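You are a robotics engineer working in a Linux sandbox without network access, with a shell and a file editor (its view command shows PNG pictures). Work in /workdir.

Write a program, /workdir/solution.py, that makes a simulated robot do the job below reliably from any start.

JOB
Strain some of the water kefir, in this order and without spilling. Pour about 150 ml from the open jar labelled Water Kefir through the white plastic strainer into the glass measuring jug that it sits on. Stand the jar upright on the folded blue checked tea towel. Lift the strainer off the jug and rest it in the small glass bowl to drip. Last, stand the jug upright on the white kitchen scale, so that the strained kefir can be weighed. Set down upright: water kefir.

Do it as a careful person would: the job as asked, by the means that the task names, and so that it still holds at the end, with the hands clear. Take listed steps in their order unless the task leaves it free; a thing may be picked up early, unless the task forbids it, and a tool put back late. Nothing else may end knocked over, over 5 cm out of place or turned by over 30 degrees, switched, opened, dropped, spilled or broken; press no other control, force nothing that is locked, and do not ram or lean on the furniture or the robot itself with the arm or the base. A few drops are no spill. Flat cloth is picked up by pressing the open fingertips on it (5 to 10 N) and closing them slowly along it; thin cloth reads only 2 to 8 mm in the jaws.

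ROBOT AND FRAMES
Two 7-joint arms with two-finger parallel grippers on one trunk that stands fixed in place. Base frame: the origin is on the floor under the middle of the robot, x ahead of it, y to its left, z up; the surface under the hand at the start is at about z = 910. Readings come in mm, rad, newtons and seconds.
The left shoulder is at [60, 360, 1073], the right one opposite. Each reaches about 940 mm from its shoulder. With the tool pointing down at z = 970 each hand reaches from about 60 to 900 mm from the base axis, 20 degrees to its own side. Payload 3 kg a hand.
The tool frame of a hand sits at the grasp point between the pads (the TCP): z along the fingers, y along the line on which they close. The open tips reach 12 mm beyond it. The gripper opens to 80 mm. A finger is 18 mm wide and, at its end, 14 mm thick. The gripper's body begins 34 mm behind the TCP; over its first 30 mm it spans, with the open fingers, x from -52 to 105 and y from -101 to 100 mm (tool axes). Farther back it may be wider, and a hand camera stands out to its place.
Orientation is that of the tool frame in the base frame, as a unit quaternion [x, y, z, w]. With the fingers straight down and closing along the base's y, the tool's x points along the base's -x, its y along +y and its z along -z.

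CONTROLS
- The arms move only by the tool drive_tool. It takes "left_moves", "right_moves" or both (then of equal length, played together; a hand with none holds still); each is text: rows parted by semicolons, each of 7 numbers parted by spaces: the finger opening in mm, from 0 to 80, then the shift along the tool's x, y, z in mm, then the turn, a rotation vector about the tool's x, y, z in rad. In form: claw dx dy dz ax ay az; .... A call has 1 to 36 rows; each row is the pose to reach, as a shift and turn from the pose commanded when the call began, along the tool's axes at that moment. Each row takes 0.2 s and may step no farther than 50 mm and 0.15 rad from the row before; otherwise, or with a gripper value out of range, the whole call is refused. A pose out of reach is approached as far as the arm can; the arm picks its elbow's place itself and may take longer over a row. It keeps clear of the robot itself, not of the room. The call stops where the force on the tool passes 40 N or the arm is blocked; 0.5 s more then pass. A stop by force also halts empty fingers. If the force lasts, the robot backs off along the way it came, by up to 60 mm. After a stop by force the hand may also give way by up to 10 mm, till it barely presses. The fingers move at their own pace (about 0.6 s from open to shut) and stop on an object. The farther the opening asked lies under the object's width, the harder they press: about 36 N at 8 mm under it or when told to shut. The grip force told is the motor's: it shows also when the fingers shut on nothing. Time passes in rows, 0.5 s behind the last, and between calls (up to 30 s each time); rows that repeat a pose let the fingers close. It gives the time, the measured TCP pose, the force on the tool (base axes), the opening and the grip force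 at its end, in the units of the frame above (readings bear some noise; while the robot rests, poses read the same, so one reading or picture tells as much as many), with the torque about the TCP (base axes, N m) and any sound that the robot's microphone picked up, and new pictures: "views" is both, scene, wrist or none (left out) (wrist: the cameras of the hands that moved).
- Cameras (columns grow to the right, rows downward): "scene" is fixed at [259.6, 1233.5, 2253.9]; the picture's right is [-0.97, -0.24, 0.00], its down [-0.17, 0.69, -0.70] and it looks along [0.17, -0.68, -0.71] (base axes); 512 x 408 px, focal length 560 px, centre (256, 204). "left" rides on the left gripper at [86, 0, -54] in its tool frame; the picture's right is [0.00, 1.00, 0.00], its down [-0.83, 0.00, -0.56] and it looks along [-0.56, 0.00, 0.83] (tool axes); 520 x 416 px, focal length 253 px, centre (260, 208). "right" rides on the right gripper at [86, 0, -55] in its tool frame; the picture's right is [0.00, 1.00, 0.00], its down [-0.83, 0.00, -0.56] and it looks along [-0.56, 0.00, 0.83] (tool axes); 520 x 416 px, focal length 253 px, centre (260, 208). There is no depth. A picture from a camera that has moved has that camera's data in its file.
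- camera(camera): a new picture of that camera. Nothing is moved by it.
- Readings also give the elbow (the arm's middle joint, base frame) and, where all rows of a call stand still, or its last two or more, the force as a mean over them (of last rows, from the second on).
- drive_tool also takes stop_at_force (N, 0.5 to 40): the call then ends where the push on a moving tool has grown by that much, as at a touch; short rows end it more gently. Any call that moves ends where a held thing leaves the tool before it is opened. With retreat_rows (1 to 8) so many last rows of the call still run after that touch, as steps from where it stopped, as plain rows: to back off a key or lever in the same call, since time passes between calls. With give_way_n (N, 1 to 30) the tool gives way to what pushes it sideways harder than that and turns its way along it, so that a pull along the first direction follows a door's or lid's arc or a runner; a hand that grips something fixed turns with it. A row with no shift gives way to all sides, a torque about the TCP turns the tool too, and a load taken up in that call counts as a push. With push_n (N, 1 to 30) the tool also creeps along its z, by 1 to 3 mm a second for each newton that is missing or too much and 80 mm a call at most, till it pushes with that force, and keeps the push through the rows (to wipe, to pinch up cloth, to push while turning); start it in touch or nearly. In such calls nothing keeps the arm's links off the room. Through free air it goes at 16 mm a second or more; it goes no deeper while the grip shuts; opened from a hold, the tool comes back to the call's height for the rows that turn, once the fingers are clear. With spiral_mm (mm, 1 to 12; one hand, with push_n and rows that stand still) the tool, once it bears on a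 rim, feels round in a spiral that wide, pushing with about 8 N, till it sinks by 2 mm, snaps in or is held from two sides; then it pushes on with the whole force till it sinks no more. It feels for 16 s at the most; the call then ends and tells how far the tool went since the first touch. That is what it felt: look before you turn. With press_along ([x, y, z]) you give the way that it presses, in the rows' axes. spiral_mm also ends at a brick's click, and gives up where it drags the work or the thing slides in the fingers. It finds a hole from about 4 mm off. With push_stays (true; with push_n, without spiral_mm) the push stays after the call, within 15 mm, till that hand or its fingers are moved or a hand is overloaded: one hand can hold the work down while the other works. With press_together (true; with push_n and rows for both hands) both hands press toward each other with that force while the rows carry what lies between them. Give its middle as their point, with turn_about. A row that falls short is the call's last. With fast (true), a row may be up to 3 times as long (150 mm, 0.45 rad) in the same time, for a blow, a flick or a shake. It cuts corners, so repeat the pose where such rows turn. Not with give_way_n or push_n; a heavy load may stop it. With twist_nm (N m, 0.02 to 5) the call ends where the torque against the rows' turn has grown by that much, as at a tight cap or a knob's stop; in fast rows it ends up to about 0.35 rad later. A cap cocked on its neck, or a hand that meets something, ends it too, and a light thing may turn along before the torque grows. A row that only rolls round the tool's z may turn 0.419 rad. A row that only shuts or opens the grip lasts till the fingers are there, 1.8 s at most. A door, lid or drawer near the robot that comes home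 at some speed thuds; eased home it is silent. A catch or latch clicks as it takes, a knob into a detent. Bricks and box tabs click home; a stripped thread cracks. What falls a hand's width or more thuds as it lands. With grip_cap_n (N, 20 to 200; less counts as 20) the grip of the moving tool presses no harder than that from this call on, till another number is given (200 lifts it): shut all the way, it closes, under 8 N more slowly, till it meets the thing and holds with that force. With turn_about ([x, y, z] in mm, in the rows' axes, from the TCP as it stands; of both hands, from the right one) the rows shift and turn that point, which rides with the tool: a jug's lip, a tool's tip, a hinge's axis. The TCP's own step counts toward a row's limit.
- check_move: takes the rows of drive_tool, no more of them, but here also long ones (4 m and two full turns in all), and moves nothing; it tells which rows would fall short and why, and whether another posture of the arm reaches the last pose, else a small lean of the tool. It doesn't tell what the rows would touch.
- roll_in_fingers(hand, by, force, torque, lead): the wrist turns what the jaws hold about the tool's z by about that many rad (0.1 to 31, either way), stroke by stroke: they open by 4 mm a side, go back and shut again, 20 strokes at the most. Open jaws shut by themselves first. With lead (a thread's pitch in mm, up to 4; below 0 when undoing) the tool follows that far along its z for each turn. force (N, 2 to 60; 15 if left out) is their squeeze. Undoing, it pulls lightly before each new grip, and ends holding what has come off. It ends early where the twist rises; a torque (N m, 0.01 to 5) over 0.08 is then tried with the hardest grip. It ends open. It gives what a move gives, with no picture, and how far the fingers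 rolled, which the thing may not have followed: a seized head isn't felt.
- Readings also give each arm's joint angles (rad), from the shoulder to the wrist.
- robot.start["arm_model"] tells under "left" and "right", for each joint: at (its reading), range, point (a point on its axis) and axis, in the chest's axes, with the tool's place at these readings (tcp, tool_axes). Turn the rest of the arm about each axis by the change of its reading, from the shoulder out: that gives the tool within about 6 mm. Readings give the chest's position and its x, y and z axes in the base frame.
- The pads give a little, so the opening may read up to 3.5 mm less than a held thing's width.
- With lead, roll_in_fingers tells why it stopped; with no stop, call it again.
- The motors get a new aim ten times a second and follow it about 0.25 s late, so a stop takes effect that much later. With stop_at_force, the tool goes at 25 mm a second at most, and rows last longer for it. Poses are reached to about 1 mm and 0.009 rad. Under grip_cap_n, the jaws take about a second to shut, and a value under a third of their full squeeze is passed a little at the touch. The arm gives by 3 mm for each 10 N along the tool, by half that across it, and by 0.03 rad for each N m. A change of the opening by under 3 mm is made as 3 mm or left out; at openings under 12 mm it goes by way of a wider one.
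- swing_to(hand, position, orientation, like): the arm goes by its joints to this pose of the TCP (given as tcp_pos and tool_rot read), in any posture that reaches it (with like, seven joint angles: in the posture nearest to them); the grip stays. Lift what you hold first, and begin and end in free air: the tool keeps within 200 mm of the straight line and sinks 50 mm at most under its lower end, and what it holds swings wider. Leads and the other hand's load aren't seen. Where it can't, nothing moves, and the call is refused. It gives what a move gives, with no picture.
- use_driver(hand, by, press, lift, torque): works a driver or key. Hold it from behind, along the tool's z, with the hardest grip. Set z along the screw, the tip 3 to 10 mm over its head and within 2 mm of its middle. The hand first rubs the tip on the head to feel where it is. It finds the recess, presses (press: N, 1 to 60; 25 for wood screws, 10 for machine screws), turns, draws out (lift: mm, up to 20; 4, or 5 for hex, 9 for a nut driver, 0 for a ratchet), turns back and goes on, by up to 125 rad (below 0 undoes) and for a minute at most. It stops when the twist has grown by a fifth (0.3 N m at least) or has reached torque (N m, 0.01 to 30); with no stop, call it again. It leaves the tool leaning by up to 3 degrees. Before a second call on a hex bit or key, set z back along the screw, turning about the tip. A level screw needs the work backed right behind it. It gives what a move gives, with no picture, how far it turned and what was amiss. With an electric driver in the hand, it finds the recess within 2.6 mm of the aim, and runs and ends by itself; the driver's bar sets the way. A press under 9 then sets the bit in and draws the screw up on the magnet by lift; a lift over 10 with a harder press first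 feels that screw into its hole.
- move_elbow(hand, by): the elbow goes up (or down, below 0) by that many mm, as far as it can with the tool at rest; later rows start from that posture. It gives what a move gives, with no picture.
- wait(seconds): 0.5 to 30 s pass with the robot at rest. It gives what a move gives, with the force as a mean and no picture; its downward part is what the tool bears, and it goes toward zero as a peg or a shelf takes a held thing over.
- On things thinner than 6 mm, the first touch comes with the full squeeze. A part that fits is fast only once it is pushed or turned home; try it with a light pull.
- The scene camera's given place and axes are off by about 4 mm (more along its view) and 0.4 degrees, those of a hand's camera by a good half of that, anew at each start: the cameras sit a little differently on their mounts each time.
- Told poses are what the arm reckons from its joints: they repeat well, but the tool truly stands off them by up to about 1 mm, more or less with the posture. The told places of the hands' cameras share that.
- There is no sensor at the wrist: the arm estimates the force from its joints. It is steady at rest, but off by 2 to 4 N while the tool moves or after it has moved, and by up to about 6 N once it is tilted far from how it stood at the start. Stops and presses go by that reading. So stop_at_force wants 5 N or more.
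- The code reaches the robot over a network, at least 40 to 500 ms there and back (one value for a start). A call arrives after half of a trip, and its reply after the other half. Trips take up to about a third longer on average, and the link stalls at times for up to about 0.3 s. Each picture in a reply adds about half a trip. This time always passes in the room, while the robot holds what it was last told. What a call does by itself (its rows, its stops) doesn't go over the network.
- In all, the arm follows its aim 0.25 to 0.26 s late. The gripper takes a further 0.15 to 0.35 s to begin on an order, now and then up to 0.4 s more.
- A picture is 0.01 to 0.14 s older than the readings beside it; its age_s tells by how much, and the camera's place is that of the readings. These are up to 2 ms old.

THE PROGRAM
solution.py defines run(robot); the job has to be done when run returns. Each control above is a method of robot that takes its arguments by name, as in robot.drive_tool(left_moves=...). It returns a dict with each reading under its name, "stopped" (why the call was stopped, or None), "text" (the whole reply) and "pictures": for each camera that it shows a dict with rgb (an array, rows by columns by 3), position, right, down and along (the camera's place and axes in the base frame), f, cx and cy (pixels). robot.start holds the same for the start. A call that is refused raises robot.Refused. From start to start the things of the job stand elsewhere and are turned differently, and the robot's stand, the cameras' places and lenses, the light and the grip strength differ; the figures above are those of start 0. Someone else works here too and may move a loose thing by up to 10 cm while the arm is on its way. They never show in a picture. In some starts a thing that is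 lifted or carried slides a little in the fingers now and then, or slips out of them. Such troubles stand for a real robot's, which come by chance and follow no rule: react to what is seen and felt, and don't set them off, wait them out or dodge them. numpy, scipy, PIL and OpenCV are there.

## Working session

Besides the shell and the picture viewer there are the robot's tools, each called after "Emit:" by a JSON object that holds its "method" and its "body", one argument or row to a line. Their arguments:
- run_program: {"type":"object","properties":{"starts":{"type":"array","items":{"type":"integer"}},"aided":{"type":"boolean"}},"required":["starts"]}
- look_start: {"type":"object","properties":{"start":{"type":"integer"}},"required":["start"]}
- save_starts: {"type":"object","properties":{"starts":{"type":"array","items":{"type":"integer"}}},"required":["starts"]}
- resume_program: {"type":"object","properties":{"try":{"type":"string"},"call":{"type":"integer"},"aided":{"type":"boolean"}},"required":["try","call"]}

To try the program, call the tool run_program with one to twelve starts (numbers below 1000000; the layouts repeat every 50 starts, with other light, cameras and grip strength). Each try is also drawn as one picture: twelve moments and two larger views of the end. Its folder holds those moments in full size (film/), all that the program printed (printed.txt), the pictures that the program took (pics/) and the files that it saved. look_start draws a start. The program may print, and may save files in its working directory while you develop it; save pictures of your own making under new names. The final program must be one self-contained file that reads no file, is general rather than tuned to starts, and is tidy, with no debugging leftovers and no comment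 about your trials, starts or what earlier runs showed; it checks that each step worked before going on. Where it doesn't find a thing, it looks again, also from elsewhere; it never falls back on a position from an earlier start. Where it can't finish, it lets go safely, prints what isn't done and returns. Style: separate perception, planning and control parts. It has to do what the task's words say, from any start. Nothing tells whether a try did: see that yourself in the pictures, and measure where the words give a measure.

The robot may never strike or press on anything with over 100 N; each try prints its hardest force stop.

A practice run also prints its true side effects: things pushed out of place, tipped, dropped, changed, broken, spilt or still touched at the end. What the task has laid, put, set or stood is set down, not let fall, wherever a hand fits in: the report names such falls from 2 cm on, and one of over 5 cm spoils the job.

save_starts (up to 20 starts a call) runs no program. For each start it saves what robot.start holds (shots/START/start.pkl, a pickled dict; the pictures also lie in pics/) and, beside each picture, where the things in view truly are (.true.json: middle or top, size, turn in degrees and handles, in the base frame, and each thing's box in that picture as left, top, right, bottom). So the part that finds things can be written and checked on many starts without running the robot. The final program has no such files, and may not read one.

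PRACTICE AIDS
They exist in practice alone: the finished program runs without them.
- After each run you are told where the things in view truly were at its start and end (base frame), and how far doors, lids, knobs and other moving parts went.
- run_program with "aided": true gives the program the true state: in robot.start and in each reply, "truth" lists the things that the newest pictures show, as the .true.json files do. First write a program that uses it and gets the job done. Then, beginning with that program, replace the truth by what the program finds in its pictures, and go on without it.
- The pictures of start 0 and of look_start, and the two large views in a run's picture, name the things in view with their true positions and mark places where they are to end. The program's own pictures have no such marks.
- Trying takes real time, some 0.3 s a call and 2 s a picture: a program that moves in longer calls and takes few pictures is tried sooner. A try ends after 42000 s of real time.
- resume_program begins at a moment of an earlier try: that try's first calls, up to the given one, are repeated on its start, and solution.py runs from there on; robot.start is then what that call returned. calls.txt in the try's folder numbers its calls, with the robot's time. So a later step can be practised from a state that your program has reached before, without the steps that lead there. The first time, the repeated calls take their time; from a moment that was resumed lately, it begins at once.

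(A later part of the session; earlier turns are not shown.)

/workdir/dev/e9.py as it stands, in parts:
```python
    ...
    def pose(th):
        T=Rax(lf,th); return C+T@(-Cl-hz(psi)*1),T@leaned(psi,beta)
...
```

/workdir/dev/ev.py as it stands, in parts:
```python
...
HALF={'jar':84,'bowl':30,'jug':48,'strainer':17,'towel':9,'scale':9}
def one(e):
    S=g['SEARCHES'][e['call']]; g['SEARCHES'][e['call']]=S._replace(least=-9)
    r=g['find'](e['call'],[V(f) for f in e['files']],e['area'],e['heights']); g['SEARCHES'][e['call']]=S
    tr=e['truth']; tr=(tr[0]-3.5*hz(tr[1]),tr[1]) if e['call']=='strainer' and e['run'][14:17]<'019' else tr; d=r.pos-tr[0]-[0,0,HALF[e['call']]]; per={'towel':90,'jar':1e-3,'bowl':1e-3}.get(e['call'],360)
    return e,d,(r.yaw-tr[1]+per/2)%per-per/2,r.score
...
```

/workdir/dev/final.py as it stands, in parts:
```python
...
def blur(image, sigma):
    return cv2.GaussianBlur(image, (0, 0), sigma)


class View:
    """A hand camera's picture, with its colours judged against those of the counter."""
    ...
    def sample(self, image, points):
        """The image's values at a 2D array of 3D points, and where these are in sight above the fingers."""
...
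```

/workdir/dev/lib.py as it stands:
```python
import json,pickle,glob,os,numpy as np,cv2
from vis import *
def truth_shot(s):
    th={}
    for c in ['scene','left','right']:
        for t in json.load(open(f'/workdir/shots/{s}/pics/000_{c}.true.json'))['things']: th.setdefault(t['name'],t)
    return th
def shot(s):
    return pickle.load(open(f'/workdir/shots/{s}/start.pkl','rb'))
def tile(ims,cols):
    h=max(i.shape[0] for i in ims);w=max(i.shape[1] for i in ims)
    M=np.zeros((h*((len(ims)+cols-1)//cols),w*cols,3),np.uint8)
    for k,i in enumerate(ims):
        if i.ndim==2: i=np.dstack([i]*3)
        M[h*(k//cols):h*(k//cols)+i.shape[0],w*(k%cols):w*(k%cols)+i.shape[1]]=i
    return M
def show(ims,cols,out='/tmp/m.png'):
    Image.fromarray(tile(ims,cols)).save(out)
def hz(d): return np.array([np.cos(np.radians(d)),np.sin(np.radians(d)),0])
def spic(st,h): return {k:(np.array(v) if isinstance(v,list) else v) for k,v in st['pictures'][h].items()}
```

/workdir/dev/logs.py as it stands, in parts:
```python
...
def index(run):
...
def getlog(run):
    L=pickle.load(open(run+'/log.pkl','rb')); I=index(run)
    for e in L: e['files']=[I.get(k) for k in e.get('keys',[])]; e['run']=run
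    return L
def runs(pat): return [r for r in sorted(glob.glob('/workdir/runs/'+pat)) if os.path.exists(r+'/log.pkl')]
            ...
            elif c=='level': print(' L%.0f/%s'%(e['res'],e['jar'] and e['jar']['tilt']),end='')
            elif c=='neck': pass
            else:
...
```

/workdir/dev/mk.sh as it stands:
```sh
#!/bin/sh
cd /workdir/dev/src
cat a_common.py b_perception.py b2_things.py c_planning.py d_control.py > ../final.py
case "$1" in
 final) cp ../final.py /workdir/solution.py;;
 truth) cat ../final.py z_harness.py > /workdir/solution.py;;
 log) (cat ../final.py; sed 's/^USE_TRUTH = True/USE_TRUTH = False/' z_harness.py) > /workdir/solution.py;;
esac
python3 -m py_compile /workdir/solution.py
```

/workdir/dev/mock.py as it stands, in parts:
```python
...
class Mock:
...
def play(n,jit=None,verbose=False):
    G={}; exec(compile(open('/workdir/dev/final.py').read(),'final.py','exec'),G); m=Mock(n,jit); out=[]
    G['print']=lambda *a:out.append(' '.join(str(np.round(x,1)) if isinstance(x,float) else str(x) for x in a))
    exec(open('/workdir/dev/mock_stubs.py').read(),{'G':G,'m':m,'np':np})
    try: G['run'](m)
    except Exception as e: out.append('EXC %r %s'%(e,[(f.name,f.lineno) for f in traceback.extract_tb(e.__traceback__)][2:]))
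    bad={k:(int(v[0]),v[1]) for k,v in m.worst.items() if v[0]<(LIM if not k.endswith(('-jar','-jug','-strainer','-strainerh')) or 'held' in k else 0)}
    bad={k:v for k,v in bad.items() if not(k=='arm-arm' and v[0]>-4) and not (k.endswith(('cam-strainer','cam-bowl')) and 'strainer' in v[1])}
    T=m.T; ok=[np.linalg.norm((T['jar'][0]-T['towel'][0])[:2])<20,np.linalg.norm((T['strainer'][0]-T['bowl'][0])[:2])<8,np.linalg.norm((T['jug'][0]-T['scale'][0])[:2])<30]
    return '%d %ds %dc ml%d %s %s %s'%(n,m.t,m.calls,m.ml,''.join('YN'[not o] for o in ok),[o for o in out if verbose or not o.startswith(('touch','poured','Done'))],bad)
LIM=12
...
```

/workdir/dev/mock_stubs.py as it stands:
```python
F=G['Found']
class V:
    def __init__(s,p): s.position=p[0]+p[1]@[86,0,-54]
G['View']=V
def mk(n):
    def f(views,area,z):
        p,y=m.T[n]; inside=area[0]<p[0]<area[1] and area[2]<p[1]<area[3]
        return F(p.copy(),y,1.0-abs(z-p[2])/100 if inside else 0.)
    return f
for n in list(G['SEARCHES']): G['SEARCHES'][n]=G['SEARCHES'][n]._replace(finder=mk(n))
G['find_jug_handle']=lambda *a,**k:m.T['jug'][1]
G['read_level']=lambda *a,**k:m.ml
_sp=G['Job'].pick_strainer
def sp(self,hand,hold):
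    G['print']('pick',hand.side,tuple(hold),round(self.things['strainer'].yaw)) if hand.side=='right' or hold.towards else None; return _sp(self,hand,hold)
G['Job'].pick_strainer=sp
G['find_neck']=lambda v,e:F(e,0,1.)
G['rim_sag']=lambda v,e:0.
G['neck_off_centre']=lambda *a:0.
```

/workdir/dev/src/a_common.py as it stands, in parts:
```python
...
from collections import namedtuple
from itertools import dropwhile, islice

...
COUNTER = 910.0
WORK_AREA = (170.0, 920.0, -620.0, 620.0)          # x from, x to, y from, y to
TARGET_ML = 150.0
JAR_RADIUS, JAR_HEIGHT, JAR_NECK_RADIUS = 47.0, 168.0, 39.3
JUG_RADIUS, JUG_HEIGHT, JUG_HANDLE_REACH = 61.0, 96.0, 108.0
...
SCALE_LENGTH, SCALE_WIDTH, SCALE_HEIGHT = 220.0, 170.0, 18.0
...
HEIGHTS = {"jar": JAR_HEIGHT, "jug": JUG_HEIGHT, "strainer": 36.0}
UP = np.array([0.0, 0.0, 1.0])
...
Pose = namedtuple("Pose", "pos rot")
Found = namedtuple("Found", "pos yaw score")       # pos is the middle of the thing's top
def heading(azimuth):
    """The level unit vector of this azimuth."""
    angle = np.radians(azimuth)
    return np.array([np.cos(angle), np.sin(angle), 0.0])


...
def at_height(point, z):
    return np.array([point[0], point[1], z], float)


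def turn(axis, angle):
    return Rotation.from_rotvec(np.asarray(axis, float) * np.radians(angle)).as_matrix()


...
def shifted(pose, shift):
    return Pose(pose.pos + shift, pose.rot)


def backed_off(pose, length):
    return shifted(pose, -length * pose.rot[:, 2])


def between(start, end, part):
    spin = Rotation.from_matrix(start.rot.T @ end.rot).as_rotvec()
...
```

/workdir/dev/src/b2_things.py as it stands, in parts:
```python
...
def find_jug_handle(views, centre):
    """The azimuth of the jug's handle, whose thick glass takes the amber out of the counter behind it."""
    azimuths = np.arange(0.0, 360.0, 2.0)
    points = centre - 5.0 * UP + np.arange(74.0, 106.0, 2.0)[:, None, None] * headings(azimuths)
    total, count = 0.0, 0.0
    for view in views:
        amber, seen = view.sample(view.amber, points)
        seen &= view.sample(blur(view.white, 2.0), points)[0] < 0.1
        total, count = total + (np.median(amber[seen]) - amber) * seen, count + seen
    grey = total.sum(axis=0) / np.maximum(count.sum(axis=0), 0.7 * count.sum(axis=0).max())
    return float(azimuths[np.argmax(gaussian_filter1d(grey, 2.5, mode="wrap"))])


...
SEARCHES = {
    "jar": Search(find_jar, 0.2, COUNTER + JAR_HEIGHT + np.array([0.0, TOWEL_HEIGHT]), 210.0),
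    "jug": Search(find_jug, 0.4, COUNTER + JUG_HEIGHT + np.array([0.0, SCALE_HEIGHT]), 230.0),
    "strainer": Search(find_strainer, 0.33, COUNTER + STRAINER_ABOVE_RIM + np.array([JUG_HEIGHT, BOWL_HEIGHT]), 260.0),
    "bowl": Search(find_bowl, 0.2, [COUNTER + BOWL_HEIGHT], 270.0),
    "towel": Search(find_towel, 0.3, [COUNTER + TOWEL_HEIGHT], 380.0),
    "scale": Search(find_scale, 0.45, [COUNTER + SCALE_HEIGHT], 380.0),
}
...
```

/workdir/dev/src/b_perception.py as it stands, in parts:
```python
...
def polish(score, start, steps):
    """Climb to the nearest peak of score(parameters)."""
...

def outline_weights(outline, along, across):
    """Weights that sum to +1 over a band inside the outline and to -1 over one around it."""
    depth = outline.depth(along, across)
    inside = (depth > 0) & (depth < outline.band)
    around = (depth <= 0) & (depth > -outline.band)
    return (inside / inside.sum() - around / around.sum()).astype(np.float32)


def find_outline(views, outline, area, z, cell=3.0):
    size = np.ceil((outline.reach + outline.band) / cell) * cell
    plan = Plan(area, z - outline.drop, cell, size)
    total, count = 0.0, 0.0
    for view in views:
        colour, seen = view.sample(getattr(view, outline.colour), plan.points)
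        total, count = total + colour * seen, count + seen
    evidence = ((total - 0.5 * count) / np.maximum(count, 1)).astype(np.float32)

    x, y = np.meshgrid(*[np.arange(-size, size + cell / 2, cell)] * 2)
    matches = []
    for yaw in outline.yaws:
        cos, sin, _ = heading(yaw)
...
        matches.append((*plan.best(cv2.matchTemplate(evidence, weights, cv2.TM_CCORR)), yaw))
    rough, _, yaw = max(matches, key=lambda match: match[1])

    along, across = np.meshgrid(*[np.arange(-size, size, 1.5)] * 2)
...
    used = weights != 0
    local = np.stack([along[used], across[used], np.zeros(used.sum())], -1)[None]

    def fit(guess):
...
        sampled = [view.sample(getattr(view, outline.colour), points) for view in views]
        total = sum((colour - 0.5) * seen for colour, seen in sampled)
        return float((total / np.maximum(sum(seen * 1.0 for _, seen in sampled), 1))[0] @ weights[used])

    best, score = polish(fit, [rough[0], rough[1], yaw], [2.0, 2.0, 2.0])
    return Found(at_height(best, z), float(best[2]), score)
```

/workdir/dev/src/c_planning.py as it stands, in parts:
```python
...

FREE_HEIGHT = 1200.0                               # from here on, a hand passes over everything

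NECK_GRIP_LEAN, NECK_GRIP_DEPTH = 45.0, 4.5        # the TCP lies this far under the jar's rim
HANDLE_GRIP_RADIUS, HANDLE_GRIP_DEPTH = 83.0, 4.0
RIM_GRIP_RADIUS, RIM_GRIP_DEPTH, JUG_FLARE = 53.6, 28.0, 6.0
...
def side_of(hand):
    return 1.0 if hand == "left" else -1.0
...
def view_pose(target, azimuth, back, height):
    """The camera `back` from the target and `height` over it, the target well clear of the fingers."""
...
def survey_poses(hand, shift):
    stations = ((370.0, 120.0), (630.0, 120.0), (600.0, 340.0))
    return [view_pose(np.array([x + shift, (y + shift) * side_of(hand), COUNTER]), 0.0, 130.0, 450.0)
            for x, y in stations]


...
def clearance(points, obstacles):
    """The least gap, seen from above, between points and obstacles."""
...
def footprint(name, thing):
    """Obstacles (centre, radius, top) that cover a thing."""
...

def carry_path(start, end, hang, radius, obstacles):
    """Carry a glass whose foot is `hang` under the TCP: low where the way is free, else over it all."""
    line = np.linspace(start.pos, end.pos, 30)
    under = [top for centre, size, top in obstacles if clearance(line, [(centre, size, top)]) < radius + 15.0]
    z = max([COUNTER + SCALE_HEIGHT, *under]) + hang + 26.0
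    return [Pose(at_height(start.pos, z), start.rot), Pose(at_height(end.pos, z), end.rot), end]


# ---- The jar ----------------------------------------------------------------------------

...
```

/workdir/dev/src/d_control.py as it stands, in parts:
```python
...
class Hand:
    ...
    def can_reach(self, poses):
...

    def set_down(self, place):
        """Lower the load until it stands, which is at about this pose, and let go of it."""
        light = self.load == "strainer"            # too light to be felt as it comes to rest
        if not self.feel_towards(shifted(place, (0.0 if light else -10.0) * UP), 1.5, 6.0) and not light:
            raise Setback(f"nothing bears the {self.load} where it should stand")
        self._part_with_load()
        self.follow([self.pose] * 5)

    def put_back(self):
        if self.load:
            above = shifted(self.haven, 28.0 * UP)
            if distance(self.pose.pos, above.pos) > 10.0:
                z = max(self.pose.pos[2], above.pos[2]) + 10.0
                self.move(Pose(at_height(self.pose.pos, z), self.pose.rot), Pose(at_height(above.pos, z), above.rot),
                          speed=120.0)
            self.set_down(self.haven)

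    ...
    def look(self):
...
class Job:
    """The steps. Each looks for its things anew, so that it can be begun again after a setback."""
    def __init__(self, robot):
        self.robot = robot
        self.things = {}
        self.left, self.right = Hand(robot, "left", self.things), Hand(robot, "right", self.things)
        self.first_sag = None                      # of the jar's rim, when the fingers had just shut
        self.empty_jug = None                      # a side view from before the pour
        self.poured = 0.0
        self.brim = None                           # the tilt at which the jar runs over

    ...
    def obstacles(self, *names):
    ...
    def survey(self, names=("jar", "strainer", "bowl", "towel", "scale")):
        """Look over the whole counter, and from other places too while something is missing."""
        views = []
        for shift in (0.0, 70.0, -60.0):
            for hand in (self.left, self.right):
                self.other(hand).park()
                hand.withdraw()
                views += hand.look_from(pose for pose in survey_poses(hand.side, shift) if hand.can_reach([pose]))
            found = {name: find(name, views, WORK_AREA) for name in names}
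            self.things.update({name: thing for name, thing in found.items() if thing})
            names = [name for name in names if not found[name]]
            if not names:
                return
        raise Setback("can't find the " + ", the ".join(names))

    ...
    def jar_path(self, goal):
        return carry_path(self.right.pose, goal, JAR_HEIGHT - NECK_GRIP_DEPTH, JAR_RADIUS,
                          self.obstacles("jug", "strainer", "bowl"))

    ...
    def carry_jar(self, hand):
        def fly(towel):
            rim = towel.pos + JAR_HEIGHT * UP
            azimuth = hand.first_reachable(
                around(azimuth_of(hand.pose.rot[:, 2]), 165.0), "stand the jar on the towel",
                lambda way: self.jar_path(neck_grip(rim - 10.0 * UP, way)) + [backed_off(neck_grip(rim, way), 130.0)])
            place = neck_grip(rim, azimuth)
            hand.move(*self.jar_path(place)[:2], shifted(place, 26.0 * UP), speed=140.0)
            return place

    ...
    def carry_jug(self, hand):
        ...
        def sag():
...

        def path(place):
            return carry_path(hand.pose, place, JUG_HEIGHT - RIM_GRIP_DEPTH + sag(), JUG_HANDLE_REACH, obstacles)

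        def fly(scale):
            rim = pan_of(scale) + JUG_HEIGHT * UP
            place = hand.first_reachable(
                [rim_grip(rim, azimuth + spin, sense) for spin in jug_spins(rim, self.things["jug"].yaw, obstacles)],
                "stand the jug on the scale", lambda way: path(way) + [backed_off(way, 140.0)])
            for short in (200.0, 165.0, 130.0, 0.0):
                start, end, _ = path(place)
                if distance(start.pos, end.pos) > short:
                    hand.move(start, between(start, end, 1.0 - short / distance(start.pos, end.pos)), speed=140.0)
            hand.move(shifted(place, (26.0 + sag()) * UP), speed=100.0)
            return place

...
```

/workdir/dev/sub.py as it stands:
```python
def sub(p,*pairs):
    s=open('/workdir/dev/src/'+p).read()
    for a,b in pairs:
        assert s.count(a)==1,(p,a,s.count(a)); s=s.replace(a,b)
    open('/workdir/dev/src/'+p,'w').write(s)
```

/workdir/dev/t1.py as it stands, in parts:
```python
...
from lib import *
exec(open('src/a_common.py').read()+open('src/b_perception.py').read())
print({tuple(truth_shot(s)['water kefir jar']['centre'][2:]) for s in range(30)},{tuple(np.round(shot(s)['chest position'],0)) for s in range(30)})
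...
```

```bash
cd /workdir/dev; export OMP_NUM_THREADS=1; python3 - <<'E'
from sub import sub
sub('b2_things.py',('''        seen &= view.sample(blur(view.white, 2.0), points)[0] < 0.1
        total, count = total + (np.median(amber[seen]) - amber) * seen, count + seen
    grey = total.sum(axis=0) / np.maximum(count.sum(axis=0), 0.7 * count.sum(axis=0).max())''','''        seen &= view.sample(blur(view.white, 2.0), points)[0] < 0.1
        total, count = total + (np.median(amber) - amber) * seen, count + seen
    grey = total.sum(axis=0) / np.maximum(count.sum(axis=0), 0.7 * count.sum(axis=0).max() + 1)'''))
E
./mk.sh truth; python3 ev.py jug '01[56]*'; sed -i "s/('touch','poured','Done')/('touch','poured','Done','XX')/" mock.py; time python3 mock.py 2>&1 | cut -c1-330
```

```text
jug confirm 11 bias [2.4 1.6] err 3.9/5.6 yaw 0..2 score 0.67/0.72 badz 0 []
jug locate 22 bias [ 0.6 -0.1] err 2.8/5.6 yaw -2..135 score 0.59/0.72 badz 0 []
0 260s 148c ml143 YYY ['The jug holds about 143 ml. Done.'] {'lcam-bowl': (7, 'try_to>bring>locate>close_look>withdraw')}
1 355s 194c ml143 YYY ['pick right (0, 5, 15) -40', 'pick right (180, 20, 0) -126', 'pick left (180, 20, 0) 148', 'The jug holds about 143 ml. Done.'] {}
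2 358s 195c ml143 YYY ['pick right (0, 5, 15) -40', 'pick right (180, 20, 0) -126', 'pick left (180, 20, 0) 148', 'The jug holds about 143 ml. Done.'] {'arm-arm': (-49, 'try_to>bring>carry_strainer')}
3 257s 148c ml143 YYY ['The jug holds about 143 ml. Done.'] {'lcam-bowl': (7, 'try_to>bring>locate>close_look>withdraw')}
4 259s 149c ml143 YYY ['The jug holds about 143 ml. Done.'] {'lcam-bowl': (7, 'try_to>bring>locate>close_look>withdraw')}
5 262s 148c ml143 YYY ['The jug holds about 143 ml. Done.'] {'lcam-bowl': (7, 'try_to>bring>locate>close_look>withdraw')}
6 257s 148c ml143 YYY ['The jug holds about 143 ml. Done.'] {'lcam-bowl': (7, 'try_to>bring>locate>close_look>withdraw')}
7 262s 148c ml143 YYY ['The jug holds about 143 ml. Done.'] {'lcam-bowl': (7, 'try_to>bring>locate>close_look>withdraw')}
8 257s 148c ml143 YYY ['The jug holds about 143 ml. Done.'] {}
9 266s 149c ml143 YYY ['The jug holds about 143 ml. Done.'] {'lcam-bowl': (7, 'try_to>bring>locate>close_look>withdraw')}
10 271s 150c ml143 YYY ['The jug holds about 143 ml. Done.'] {'lcam-bowl': (7, 'try_to>bring>locate>close_look>withdraw'), 'held jug-strainerh': (11, 'try_to>bring>carry_jug>hover_over>fly')}
11 265s 149c ml143 YYY ['The jug holds about 143 ml. Done.'] {'lcam-bowl': (-13, 'try_to>bring>locate>close_look>withdraw'), 'lcam-jug': (-13, 'try_to>bring>carry_strainer>pick_strainer>reach_in>feel_towards')}
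12 256s 148c ml143 YYY ['The jug holds about 143 ml. Done.'] {'lcam-bowl': (-13, 'try_to>bring>locate>close_look>withdraw'), 'lcam-jug': (-13, 'try_to>bring>carry_strainer>pick_strainer>reach_in>feel_towards')}
13 260s 148c ml143 YYY ['The jug holds about 143 ml. Done.'] {'lcam-bowl': (-2, 'try_to>bring>locate>close_look>withdraw'), 'lcam-jug': (-2, 'try_to>bring>carry_strainer>pick_strainer>reach_in>feel_towards')}
14 264s 148c ml143 YYY ['The jug holds about 143 ml. Done.'] {'lcam-bowl': (-13, 'try_to>bring>locate>close_look>withdraw'), 'lcam-jug': (-13, 'try_to>bring>carry_strainer>pick_strainer>reach_in>feel_towards')}
15 263s 148c ml143 YYY ['The jug holds about 143 ml. Done.'] {'lcam-bowl': (7, 'try_to>bring>locate>close_look>withdraw')}
16 257s 148c ml143 YYY ['The jug holds about 143 ml. Done.'] {'held jug-strainerh': (4, 'try_to>bring>carry_jug>hover_over>fly')}
17 262s 148c ml143 YYY ['The jug holds about 143 ml. Done.'] {'lcam-bowl': (-2, 'try_to>bring>locate>close_look>withdraw'), 'lcam-jug': (-2, 'try_to>bring>carry_strainer>pick_strainer>reach_in>feel_towards')}
18 264s 148c ml143 YYY ['The jug holds about 143 ml. Done.'] {'lcam-bowl': (-13, 'try_to>bring>locate>close_look>withdraw'), 'lcam-jug': (-13, 'try_to>bring>carry_strainer>pick_strainer>reach_in>feel_towards')}
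19 264s 148c ml143 YYY ['The jug holds about 143 ml. Done.'] {'lcam-bowl': (7, 'try_to>bring>locate>close_look>withdraw')}
20 262s 148c ml143 YYY ['The jug holds about 143 ml. Done.'] {}
21 262s 148c ml143 YYY ['The jug holds about 143 ml. Done.'] {}
22 259s 149c ml143 YYY ['The jug holds about 143 ml. Done.'] {'lcam-bowl': (7, 'try_to>bring>locate>close_look>withdraw')}
23 262s 148c ml143 YYY ['The jug holds about 143 ml. Done.'] {'lcam-jug': (-13, 'try_to>bring>carry_strainer>pick_strainer>reach_in>feel_towards')}
24 262s 148c ml143 YYY ['The jug holds about 143 ml. Done.'] {'arm-arm': (-5, 'try_to>bring>locate>close_look>withdraw'), 'lcam-bowl': (7, 'try_to>bring>locate>close_look>withdraw')}
25 259s 148c ml143 YYY ['The jug holds about 143 ml. Done.'] {'lcam-bowl': (7, 'try_to>bring>locate>close_look>withdraw')}
26 266s 148c ml143 YYY ['The jug holds about 143 ml. Done.'] {'lcam-bowl': (7, 'try_to>bring>locate>close_look>withdraw'), 'held jug-strainerh': (7, 'try_to>bring>carry_jug>hover_over>fly')}
27 263s 149c ml143 YYY ['The jug holds about 143 ml. Done.'] {'lcam-jug': (-12, 'try_to>bring>carry_strainer>pick_strainer>reach_in>feel_towards')}
28 256s 148c ml143 YYY ['The jug holds about 143 ml. Done.'] {}
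29 262s 148c ml143 YYY ['The jug holds about 143 ml. Done.'] {'lcam-bowl': (8, 'try_to>bring>locate>close_look>withdraw')}
real	0m28.803s
user	0m55.196s
sys	0m0.289s
```

```bash
cd /workdir/dev; export OMP_NUM_THREADS=1; cat > t22.py <<'E'
import mock,sys,numpy as np
from mock import *
on=Mock.note
def note(s,key,d):
    if key=='held jug-strainerh' and d<14: print(int(d),'jug',np.round(s.T['jug'][0]),round(s.T['jug'][1]),'str',np.round(s.T['strainer'][0]),round(s.T['strainer'][1]),'scale',np.round(s.T['scale'][0]))
    on(s,key,d)
Mock.note=note
for n in(16,26,10): print(play(n)[:30])
E
python3 t22.py | uniq | awk 'NR%4==1' | head -30
```

```text
10 jug [ 473.  149. 1050.] 60 str [521. 338. 976.] -70 scale [320. 260. 928.]
26 266s 148c ml143 YYY ['The j
```

```bash
cd /workdir/dev; export OMP_NUM_THREADS=1; python3 t22.py | head; python3 - <<'E'
from lib import *
import matplotlib; matplotlib.use('Agg'); import matplotlib.pyplot as plt
E
python3 - <<'E'
from lib import *
for n in range(30):
    th=truth_shot(n); j=np.array(th['glass measuring jug']['centre'][:2]); b=np.array(th['small glass bowl']['centre'][:2]); print(n,(b-j).astype(int),end='; ')
E
```

```text
10 jug [ 473.  149. 1050.] 60 str [521. 338. 976.] -70 scale [320. 260. 928.]
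4 jug [ 473.  149. 1050.] 60 str [521. 338. 976.] -70 scale [320. 260. 928.]
16 257s 148c ml143 YYY ['The j
7 jug [ 473.  149. 1050.] 60 str [659. 347. 976.] -130 scale [320. 260. 928.]
26 266s 148c ml143 YYY ['The j
11 jug [ 600.  177. 1050.] 74 str [759. 410. 976.] -130 scale [420. 310. 928.]
10 271s 150c ml143 YYY ['The j
0 [ 19 331]; 1 [-30 433]; 2 [-84 370]; 3 [-130  393]; 4 [-107  372]; 5 [  5 425]; 6 [-102  328]; 7 [-43 413]; 8 [-116  399]; 9 [ -9 429]; 10 [  1 346]; 11 [  6 240]; 12 [-162  289]; 13 [-173  333]; 14 [-76 463]; 15 [ -9 434]; 16 [-137  324]; 17 [-93 456]; 18 [-90 445]; 19 [-21 371]; 20 [-119  419]; 21 [-54 456]; 22 [-126  462]; 23 [-87 291]; 24 [-10 309]; 25 [-161  311]; 26 [  1 333]; 27 [ 24 306]; 28 [-148  272]; 29 [-95 352]; Traceback (most recent call last):
  File "<stdin>", line 2, in <module>
ModuleNotFoundError: No module named 'matplotlib'
```

```bash
cd /workdir/dev; export OMP_NUM_THREADS=1; python3 - <<'E'
from sub import sub
s=open('src/c_planning.py').read(); a=s.index('def carry_path'); b=s.index('# ---- The jar ---')
s=s[:a]+'''def feet_in_hand(name, thing, grip):
    """The circles (centre in the tool frame, radius) of a held thing's footprint, at the height of its foot."""
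    return [(grip.rot.T @ (centre - HEIGHTS[name] * UP - grip.pos), radius)
            for centre, radius, _ in footprint(name, thing)]


def carry_path(start, end, feet, obstacles, sag=0.0):
    """Up, across and down with a glass: low where the way is free, else over all that is in it."""
    way = [between(start, end, part) for part in np.linspace(0.0, 1.0, 30)]
    swept = [(pose.pos + pose.rot @ foot, radius, None) for pose in way for foot, radius in feet]
    under = [top for centre, radius, top in obstacles if clearance([centre], swept) < radius + 20.0]
    z = max([COUNTER + SCALE_HEIGHT, *under]) + HOVER + sag - (start.rot @ feet[0][0])[2]
    return [Pose(at_height(start.pos, z), start.rot), Pose(at_height(end.pos, z), end.rot), end]


'''+s[b:]
open('src/c_planning.py','w').write(s)
sub('c_planning.py',('passes over everything\n','passes over everything\nHOVER = 26.0                                       # a glass is carried this far over what is under it\n'))
sub('d_control.py',('''        return carry_path(self.right.pose, goal, JAR_HEIGHT - NECK_GRIP_DEPTH, JAR_RADIUS,
                          self.obstacles("jug", "strainer", "bowl"))''','''        return self.right.path_to(goal, self.obstacles("jug", "strainer", "bowl"))'''),
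('''    def set_down(self, place):''','''    def path_to(self, goal, obstacles, sag=0.0):
        return carry_path(self.pose, goal, feet_in_hand(self.load, self.things[self.load], self.grip), obstacles, sag)

    def set_down(self, place):'''),
('''        def path(place):
            return carry_path(hand.pose, place, JUG_HEIGHT - RIM_GRIP_DEPTH + sag(), JUG_HANDLE_REACH, obstacles)

''',''),
('lambda way: path(way) + [backed_off(way, 140.0)]','lambda way: hand.path_to(way, obstacles) + [backed_off(way, 140.0)]'),
('start, end, _ = path(place)','start, end, _ = hand.path_to(place, obstacles, sag())'),
('(26.0 + sag())','(HOVER + sag())'),('shifted(place, 26.0 * UP)','shifted(place, HOVER * UP)'),
('shifted(self.haven, 28.0 * UP)','shifted(self.haven, HOVER * UP)'))
E
cat > src/z_harness.py <<'E'

# ---------------------------------------------------------------- practice harness
import pickle, traceback
USE_TRUTH = True
LOG=[]; KNOWN={}
NAMES={'jar':'water kefir jar','bowl':'small glass bowl','jug':'glass measuring jug','strainer':'white plastic strainer','towel':'folded tea towel','scale':'kitchen scale'}
class Spy:
    def __init__(s,r): s.r=r; s.start=r.start; s.Refused=r.Refused; s.upd(r.start); s.t=0
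    def upd(s,rep,n=None,k=None):
        for t in rep.get('truth') or []: KNOWN[t['name']]=t
        s.t=rep.get('t',getattr(s,'t',0))
        if rep.get('stopped'): LOG.append(dict(call='stop',t=s.t,text=rep['stopped']))
        if n in('drive_tool','swing_to','wait'): LOG.append(dict(call='read',n=n,by=[f.name for f in traceback.extract_stack()][-8:-2],**{a:b for a,b in rep.items() if a not in('pictures','truth')}))
        return rep
    def __getattr__(s,n):
        f=getattr(s.r,n)
        return lambda **k: s.upd(f(**k),n,k)
_vi=View.__init__
def _init(self,p):
    _vi(self,p); self.key=int(np.asarray(p['rgb'],np.int64).sum())
View.__init__=_init
def true_of(name):
    t=KNOWN.get(NAMES[name])
    if not t: return None
    c=np.array(t['centre'],float); y=t.get('yaw',0)
    if name=='strainer': c-=53.5*heading(y)
    if name=='jug': c-=17*heading(y)
    if name=='scale': y+=90
    return c,y
_find=find
def find(name,views,area,heights=None):
    r=_find(name,views,area,heights); tr=true_of(name); by=traceback.extract_stack()[-2].name
    LOG.append(dict(call=name,keys=[v.key for v in views],area=area,heights=heights,res=r and tuple(r),truth=tr,t=SPY.t,by={'has_moved':'watch','<dictcomp>':'survey'}.get(by,by),raw=KNOWN.get(NAMES[name])))
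    if USE_TRUTH and tr:
        z=tr[0][2]+{'jar':84,'bowl':30,'jug':48,'strainer':17,'towel':9,'scale':9}[name]
        return Found(at_height(tr[0],min(SEARCHES[name].heights,key=lambda h:abs(h-z))),tr[1],1.0)
    return r
_rl=read_level
def read_level(v,e,c):
    r=_rl(v,e,c); LOG.append(dict(call='level',keys=[v.key,e.key],centre=c,res=r,t=SPY.t,jar=KNOWN.get(NAMES['jar']),hand=tuple(JOB.right.pose),by=traceback.extract_stack()[-3].name)); return r
_fn=find_neck
def find_neck(v,e,*a,**k):
    r=_fn(v,e,*a,**k); LOG.append(dict(call='neck',keys=[v.key],expected=e,res=tuple(r),truth=true_of('jar'),t=SPY.t,hand=tuple(JOB.right.measured),cmd=tuple(JOB.right.pose),by=traceback.extract_stack()[-2].name)); return r
def note(what,hand):
    if not KNOWN or not hand.load: return
    name=hand.load; v=hand.look()
    t=KNOWN.get(NAMES[name]); rel=t and np.round(hand.measured.rot.T@(np.array(t['centre'])-hand.measured.pos),1)
    LOG.append(dict(call='note',what=what,name=name,keys=[v.key],rel=rel,truth=t,w=hand.width,hand=tuple(hand.measured),cmd=tuple(hand.pose),t=SPY.t))
def wrap(cls,n,before,after,hand):
    f=getattr(cls,n)
    def g(self,*a,**k):
        if before: note(before,hand(self))
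        r=f(self,*a,**k)
        if after: note(after,hand(self))
        return r
    setattr(cls,n,g)
wrap(Hand,'grasp',None,'closed',lambda s:s); wrap(Hand,'set_down','over',None,lambda s:s); wrap(Job,'dose','propped','back',lambda s:s.right)
_ji=Job.__init__
def _jinit(self,r):
    global JOB
    _ji(self,r); JOB=self
Job.__init__=_jinit
_run=run
def run(robot):
    global SPY
    SPY=Spy(robot)
    try: _run(SPY)
    except Exception as e: print('EXC',SPY.t,repr(e),[(f.name,f.lineno) for f in traceback.extract_tb(e.__traceback__)][2:])
    finally: pickle.dump(LOG,open('log.pkl','wb'))
E
sed -i "s/            elif c=='neck': pass/            elif c in('neck','read'): pass/" logs.py
./mk.sh log; python3 mock.py 2>&1 | sed "s/'lcam-[a-z]*': ([^)]*),\? \?//g; s/'The jug holds about 143 ml. Done.'//" | grep -v "YYY \[\] {}"
```

```text
1 355s 194c ml143 YYY ['pick right (0, 5, 15) -40', 'pick right (180, 20, 0) -126', 'pick left (180, 20, 0) 148', ] {}
2 358s 195c ml143 YYY ['pick right (0, 5, 15) -40', 'pick right (180, 20, 0) -126', 'pick left (180, 20, 0) 148', ] {'arm-arm': (-49, 'try_to>bring>carry_strainer')}
24 262s 148c ml143 YYY [] {'arm-arm': (-5, 'try_to>bring>locate>close_look>withdraw'), }
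```

```bash
cd /workdir/dev; export OMP_NUM_THREADS=1; cat > t23.py <<'E'
from ev import *
import sys,time
Plan=g['Plan']; ob=Plan.best
def job(e):
    c=e['truth'][0]
    def best(self,scores):
        border=(np.array(self.points.shape[:2])-scores.shape)//2
        P=self.points[border[0]:border[0]+scores.shape[0],border[1]:border[1]+scores.shape[1]]
        return ob(self,np.where(np.hypot(P[...,0]-c[0],P[...,1]-c[1])<(130 if e['call'] in('scale','towel','strainer') else 40),-9,scores))
    Plan.best=best; t=time.time()
    area=e['area'] if e['by']=='survey' else g['area_around'](c,200)
    r=one(dict(e,area=area)); return r[0],r[1],r[3],time.time()-t
if __name__=='__main__':
    E=[e for p in sys.argv[1:] for r in runs(p) for e in getlog(r) if e['call'] in HALF and e['truth'] and e['files'] and e['by']!='confirm']
    R=defaultdict(list)
    with Pool(2) as P:
        for e,d,sc,t in P.imap(job,E):
            if np.hypot(*d[:2])>25: R[e['call'],e['by']].append((sc,t))
    for k in sorted(R): a=np.array(R[k]); print(k,len(a),np.round(np.sort(a[:,0])[-4:],2),'%.1fs'%a[:,1].mean())
E
python3 t23.py '01[56]*'; python3 ev.py all '01[56]*'
```

```text
('bowl', 'locate') 11 [0.09 0.09 0.1  0.1 ] 0.1s
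('bowl', 'survey') 11 [0.09 0.09 0.11 0.14] 0.3s
('bowl', 'watch') 11 [0.11 0.14 0.15 0.17] 0.0s
('jar', 'locate') 26 [0.06 0.06 0.06 0.07] 0.2s
('jar', 'survey') 11 [0.07 0.07 0.08 0.09] 2.1s
('jug', 'locate') 22 [0.49 0.5  0.5  0.52] 0.1s
('scale', 'survey') 11 [0.39 0.4  0.4  0.41] 0.4s
('scale', 'watch') 11 [0.24 0.25 0.26 0.28] 0.1s
('strainer', 'locate') 43 [0.3  0.3  0.31 0.31] 0.2s
('strainer', 'survey') 11 [0.34 0.36 0.36 0.39] 0.7s
('towel', 'survey') 11 [0.14 0.14 0.16 0.16] 0.3s
('towel', 'watch') 11 [0.29 0.31 0.33 0.35] 0.1s
bowl locate 11 bias [0.8 0.5] err 1.7/4.3 yaw -0..0 score 0.30/0.67 badz 0 []
bowl survey 11 bias [0.5 1. ] err 1.8/5.6 yaw -0..0 score 0.34/0.43 badz 0 []
bowl watch 11 bias [ 0.  -0.8] err 3.9/10.9 yaw -0..0 score 0.11/0.37 badz 0 [('015_1', 279, 10)]
jar locate 26 bias [-0.6  0.7] err 2.6/116.0 yaw -0..0 score 0.03/0.81 badz 1 [('016_11', 100, 115)]
jar survey 11 bias [1.3 0.6] err 2.9/10.5 yaw -0..0 score 0.41/0.63 badz 0 []
jug confirm 11 bias [2.4 1.6] err 3.9/5.6 yaw 0..2 score 0.67/0.72 badz 0 []
jug locate 22 bias [ 0.6 -0.1] err 2.8/5.6 yaw -2..135 score 0.59/0.72 badz 0 []
scale survey 11 bias [-0.4 -0.2] err 2.3/5.0 yaw -0..1 score 0.85/0.88 badz 0 []
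scale watch 11 bias [1.  0.3] err 2.4/5.4 yaw -1..0 score 0.65/0.71 badz 0 []
strainer confirm 15 bias [-0.4  0.5] err 2.5/5.9 yaw -1..1 score 0.48/0.66 badz 0 []
strainer locate 43 bias [-0.   1.1] err 2.7/4.8 yaw -1..1 score 0.77/0.86 badz 0 []
strainer survey 11 bias [-0.4  0.9] err 2.6/6.3 yaw -2..-0 score 0.38/0.69 badz 0 []
towel survey 11 bias [0.8 2.7] err 3.6/7.3 yaw -1..1 score 0.80/0.84 badz 0 []
towel watch 11 bias [-1.9  1.5] err 4.8/9.9 yaw -2..0 score 0.43/0.59 badz 0 [('016_2', 144, 9)]
```

```bash
cd /workdir/dev; export OMP_NUM_THREADS=1; python3 - <<'E'
s=open('src/b_perception.py').read(); a=s.index('def outline_weights')
s=s[:a]+'''def outline_weights(outline, along, across):
    """Weights that sum to +1 over a band inside the outline and to -2 over one around it."""
    depth = outline.depth(along, across)
    inside = (depth > 0) & (depth < outline.band)
    around = (depth <= 0) & (depth > -outline.band)
    return (inside / inside.sum() - 2 * around / around.sum()).astype(np.float32)


def mosaic(views, colour, points):
    """The share of a colour at these points, mostly as the views from straight above have it."""
    total, weight = 0.0, 0.0
    for view in views:
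        share, seen = view.sample(getattr(view, colour), points)
        rays = view.position - points
        trust = seen * (rays[..., 2] / np.linalg.norm(rays, axis=2)) ** 8
        total, weight = total + trust * share, weight + trust
    return (total / np.maximum(weight, 1e-9)).astype(np.float32)


def find_outline(views, outline, area, z, cell=3.0):
    size = np.ceil((outline.reach + outline.band) / cell) * cell
    plan = Plan(area, z - outline.drop, cell, size)
    evidence = mosaic(views, outline.colour, plan.points)
    x, y = np.meshgrid(*[np.arange(-size, size + cell / 2, cell)] * 2)
    matches = []
    for yaw in outline.yaws:
        cos, sin, _ = heading(yaw)
        weights = outline_weights(outline, x * cos + y * sin, y * cos - x * sin)
        matches.append((*plan.best(cv2.matchTemplate(evidence, weights, cv2.TM_CCORR)), yaw))
    rough, _, yaw = max(matches, key=lambda match: match[1])

    along, across = np.meshgrid(*[np.arange(-size, size, 1.5)] * 2)
    weights = outline_weights(outline, along, across)
    used = weights != 0
    local = np.stack([along[used], across[used], np.zeros(used.sum())], -1)[None]

    def fit(guess):
        points = at_height(guess, rough[2]) + local @ turn(UP, guess[2]).T
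        return float(mosaic(views, outline.colour, points)[0] @ weights[used])

    best, score = polish(fit, [rough[0], rough[1], yaw], [2.0, 2.0, 2.0])
    return Found(at_height(best, z), float(best[2]), score)
'''
open('src/b_perception.py','w').write(s)
E
./mk.sh log; sed -i "s/and e\['by'\]!='confirm'\]/and e['by']!='confirm' and e['call'] in('strainer','scale','towel')]/" t23.py; python3 t23.py '01[56]*'; python3 ev.py strainer,scale,towel '01[56]*'; python3 t21.py | grep stand
```

```text
('scale', 'survey') 11 [0.42 0.42 0.42 0.42] 0.5s
('scale', 'watch') 11 [0.17 0.17 0.17 0.2 ] 0.1s
('strainer', 'locate') 43 [0.21 0.21 0.21 0.22] 0.2s
('strainer', 'survey') 11 [0.25 0.3  0.31 0.33] 0.9s
('towel', 'survey') 11 [0. 0. 0. 0.] 0.3s
('towel', 'watch') 11 [0. 0. 0. 0.] 0.1s
scale survey 11 bias [-0.6  1. ] err 2.1/5.0 yaw -0..0 score 0.69/0.82 badz 0 []
scale watch 11 bias [1.2 0.5] err 2.5/5.7 yaw -1..0 score 0.60/0.64 badz 0 []
strainer confirm 15 bias [-0.3  0. ] err 2.6/6.3 yaw -1..1 score 0.51/0.66 badz 0 []
strainer locate 43 bias [0. 1.] err 2.7/4.8 yaw -1..1 score 0.74/0.81 badz 0 []
strainer survey 11 bias [-0.3  1.3] err 2.5/4.5 yaw -4..-0 score 0.39/0.63 badz 0 []
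towel survey 11 bias [0.9 2.2] err 3.2/7.4 yaw -0..1 score 0.79/0.84 badz 0 []
towel watch 11 bias [-1.6  2.8] err 3.9/10.5 yaw -2..1 score 0.41/0.54 badz 0 [('016_2', 144, 10)]
stand 015_start0 [ 7.2 -1.7] 320 0.47 [0.47 0.12 0.08 0.05]
stand 015_start1 [ 6.2 -0. ] 320 0.5 [0.5  0.   0.04 0.09]
stand 015_start12 [-0.8  1.9] 319 0.43 [0.2  0.07 0.03 0.08]
stand 016_start10 [-1.3 -2.1] 319 0.47 [0.14 0.12 0.47 0.47]
stand 016_start11 [-0.8  2.3] 319 0.54 [0.54 0.01 0.03 0.07]
stand 016_start11 [1.4 1.3] 319 0.5 [0.5  0.   0.02 0.06]
stand 016_start17 [2.6 0.3] 319 0.45 [0.17 0.12 0.45 0.45]
stand 016_start2 [-3.5 -0.5] 319 0.47 [0.05 0.03 0.09 0.47]
stand 016_start24 [-2.1  1.1] 319 0.45 [0.16 0.45 0.29 0.12]
stand 016_start3 [ 1.5 -3.3] 319 0.43 [0.35 0.   0.03 0.17]
stand 016_start5 [3.5 0.5] 319 0.53 [0.53 0.01 0.02 0.53]
stand 016_start7 [ 3.1 -1.9] 319 0.46 [0.2  0.08 0.03 0.46]
```

```bash
cd /workdir/dev; export OMP_NUM_THREADS=1; python3 - <<'E'
from ev import *
ims=[]
for r in runs('01[56]*'):
    e=[e for e in getlog(r) if e['call']=='strainer' and e['by']=='survey'][0]
    _,d,y,sc=one(e); c=e['truth'][0]; P=g['Plan'](g['area_around'](c,180),1013.,1.5).points
    m=g['mosaic']([V(f) for f in e['files']],'white',P); im=np.dstack([(m*255).astype(np.uint8)]*3).copy(); cv2.putText(im,'%s %.2f'%(r[14:],sc),(2,12),0,.45,(255,0,255)); ims.append(im)
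    if sc<.45: w=g['mosaic']([V(f) for f in e['files']],'white',g['Plan'](g['WORK_AREA'],1013.,2.5,60).points)
show(ims,6); a=np.array(Image.open('/tmp/m.png')); Image.fromarray(tile([a,(w.T*255).astype(np.uint8)],1)).save('/tmp/m.png')
E
```

```text
(no output)
```

View /tmp/m.png

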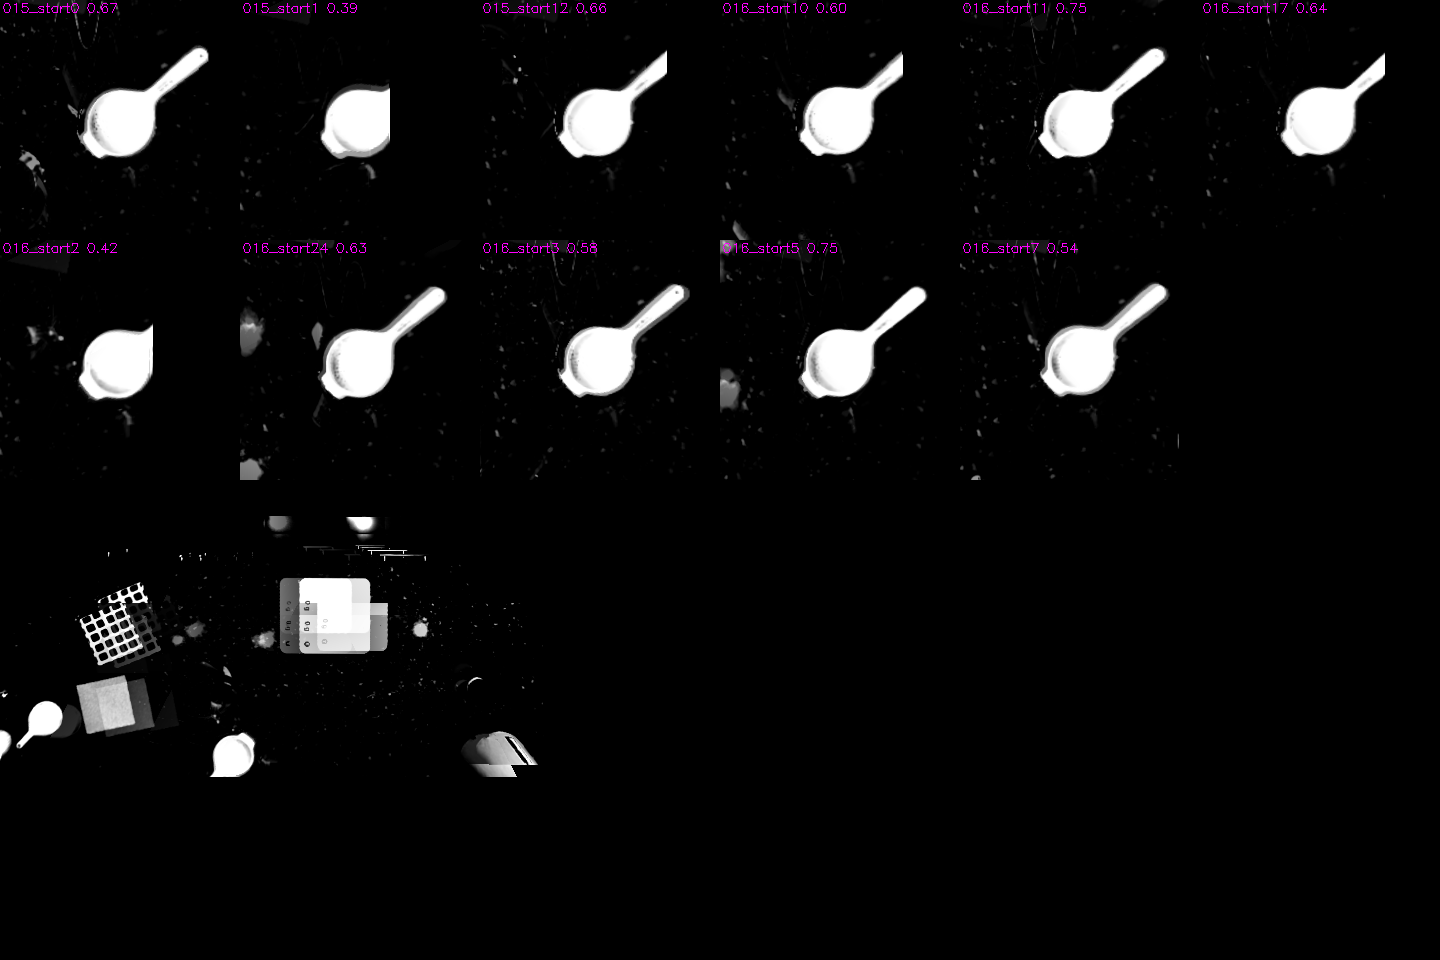

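```bash
cd /workdir/dev; export OMP_NUM_THREADS=1; python3 - <<'E'
from sub import sub
sub('c_planning.py',('''    stations = ((370.0, 120.0), (630.0, 120.0), (600.0, 340.0))
    return [view_pose(np.array([x + shift, (y + shift) * side_of(hand), COUNTER]), 0.0, 130.0, 450.0)
            for x, y in stations]''','''    stations = ((370.0, 120.0, 130.0), (630.0, 120.0, 130.0), (760.0, 140.0, 230.0), (600.0, 340.0, 130.0))
    return [view_pose(np.array([x + shift, (y + shift) * side_of(hand), COUNTER]), 0.0, back, 450.0)
            for x, y, back in stations]'''))
sub('d_control.py',('        for shift in (0.0, 70.0, -60.0):\n','        for shift in islice(self.survey_shifts, 3):\n'),
('        self.first_sag = None ','        self.survey_shifts = cycle((0.0, 60.0, -50.0))\n        self.first_sag = None '))
sub('a_common.py',('import dropwhile','import cycle, dropwhile'))
sub('b2_things.py',('find_strainer, 0.33','find_strainer, 0.35'),('find_jug, 0.4,','find_jug, 0.45,'),('find_scale, 0.45','find_scale, 0.47'),('find_towel, 0.3,','find_towel, 0.25,'),('find_bowl, 0.2,','find_bowl, 0.22,'))
E
./mk.sh log; python3 mock.py 2>&1 | sed "s/'lcam-[a-z]*': ([^)]*),\? \?//g; s/'The jug holds about 143 ml. Done.'//" | grep -v "YYY \[\] {}"; python3 - <<'E'
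from mock import *
G={}; exec(open('final.py').read(),G); m=Mock(0)
for h in('left','right'):
    H=G['Hand'](m,h,{}); print([[H.can_reach([p]) for p in G['survey_poses'](h,s)] for s in(0,60,-50)])
E
```

```text
1 358s 198c ml143 YYY ['pick right (0, 5, 15) -40', 'pick right (180, 20, 0) -126', 'pick left (180, 20, 0) 148', ] {}
2 362s 199c ml143 YYY ['pick right (0, 5, 15) -40', 'pick right (180, 20, 0) -126', 'pick left (180, 20, 0) 148', ] {'arm-arm': (-49, 'try_to>bring>carry_strainer')}
24 265s 152c ml143 YYY [] {'arm-arm': (-5, 'try_to>bring>locate>close_look>withdraw'), }
[[True, True, True, True], [True, True, True, True], [True, True, True, True]]
[[True, True, True, True], [True, True, True, True], [True, True, True, True]]
```

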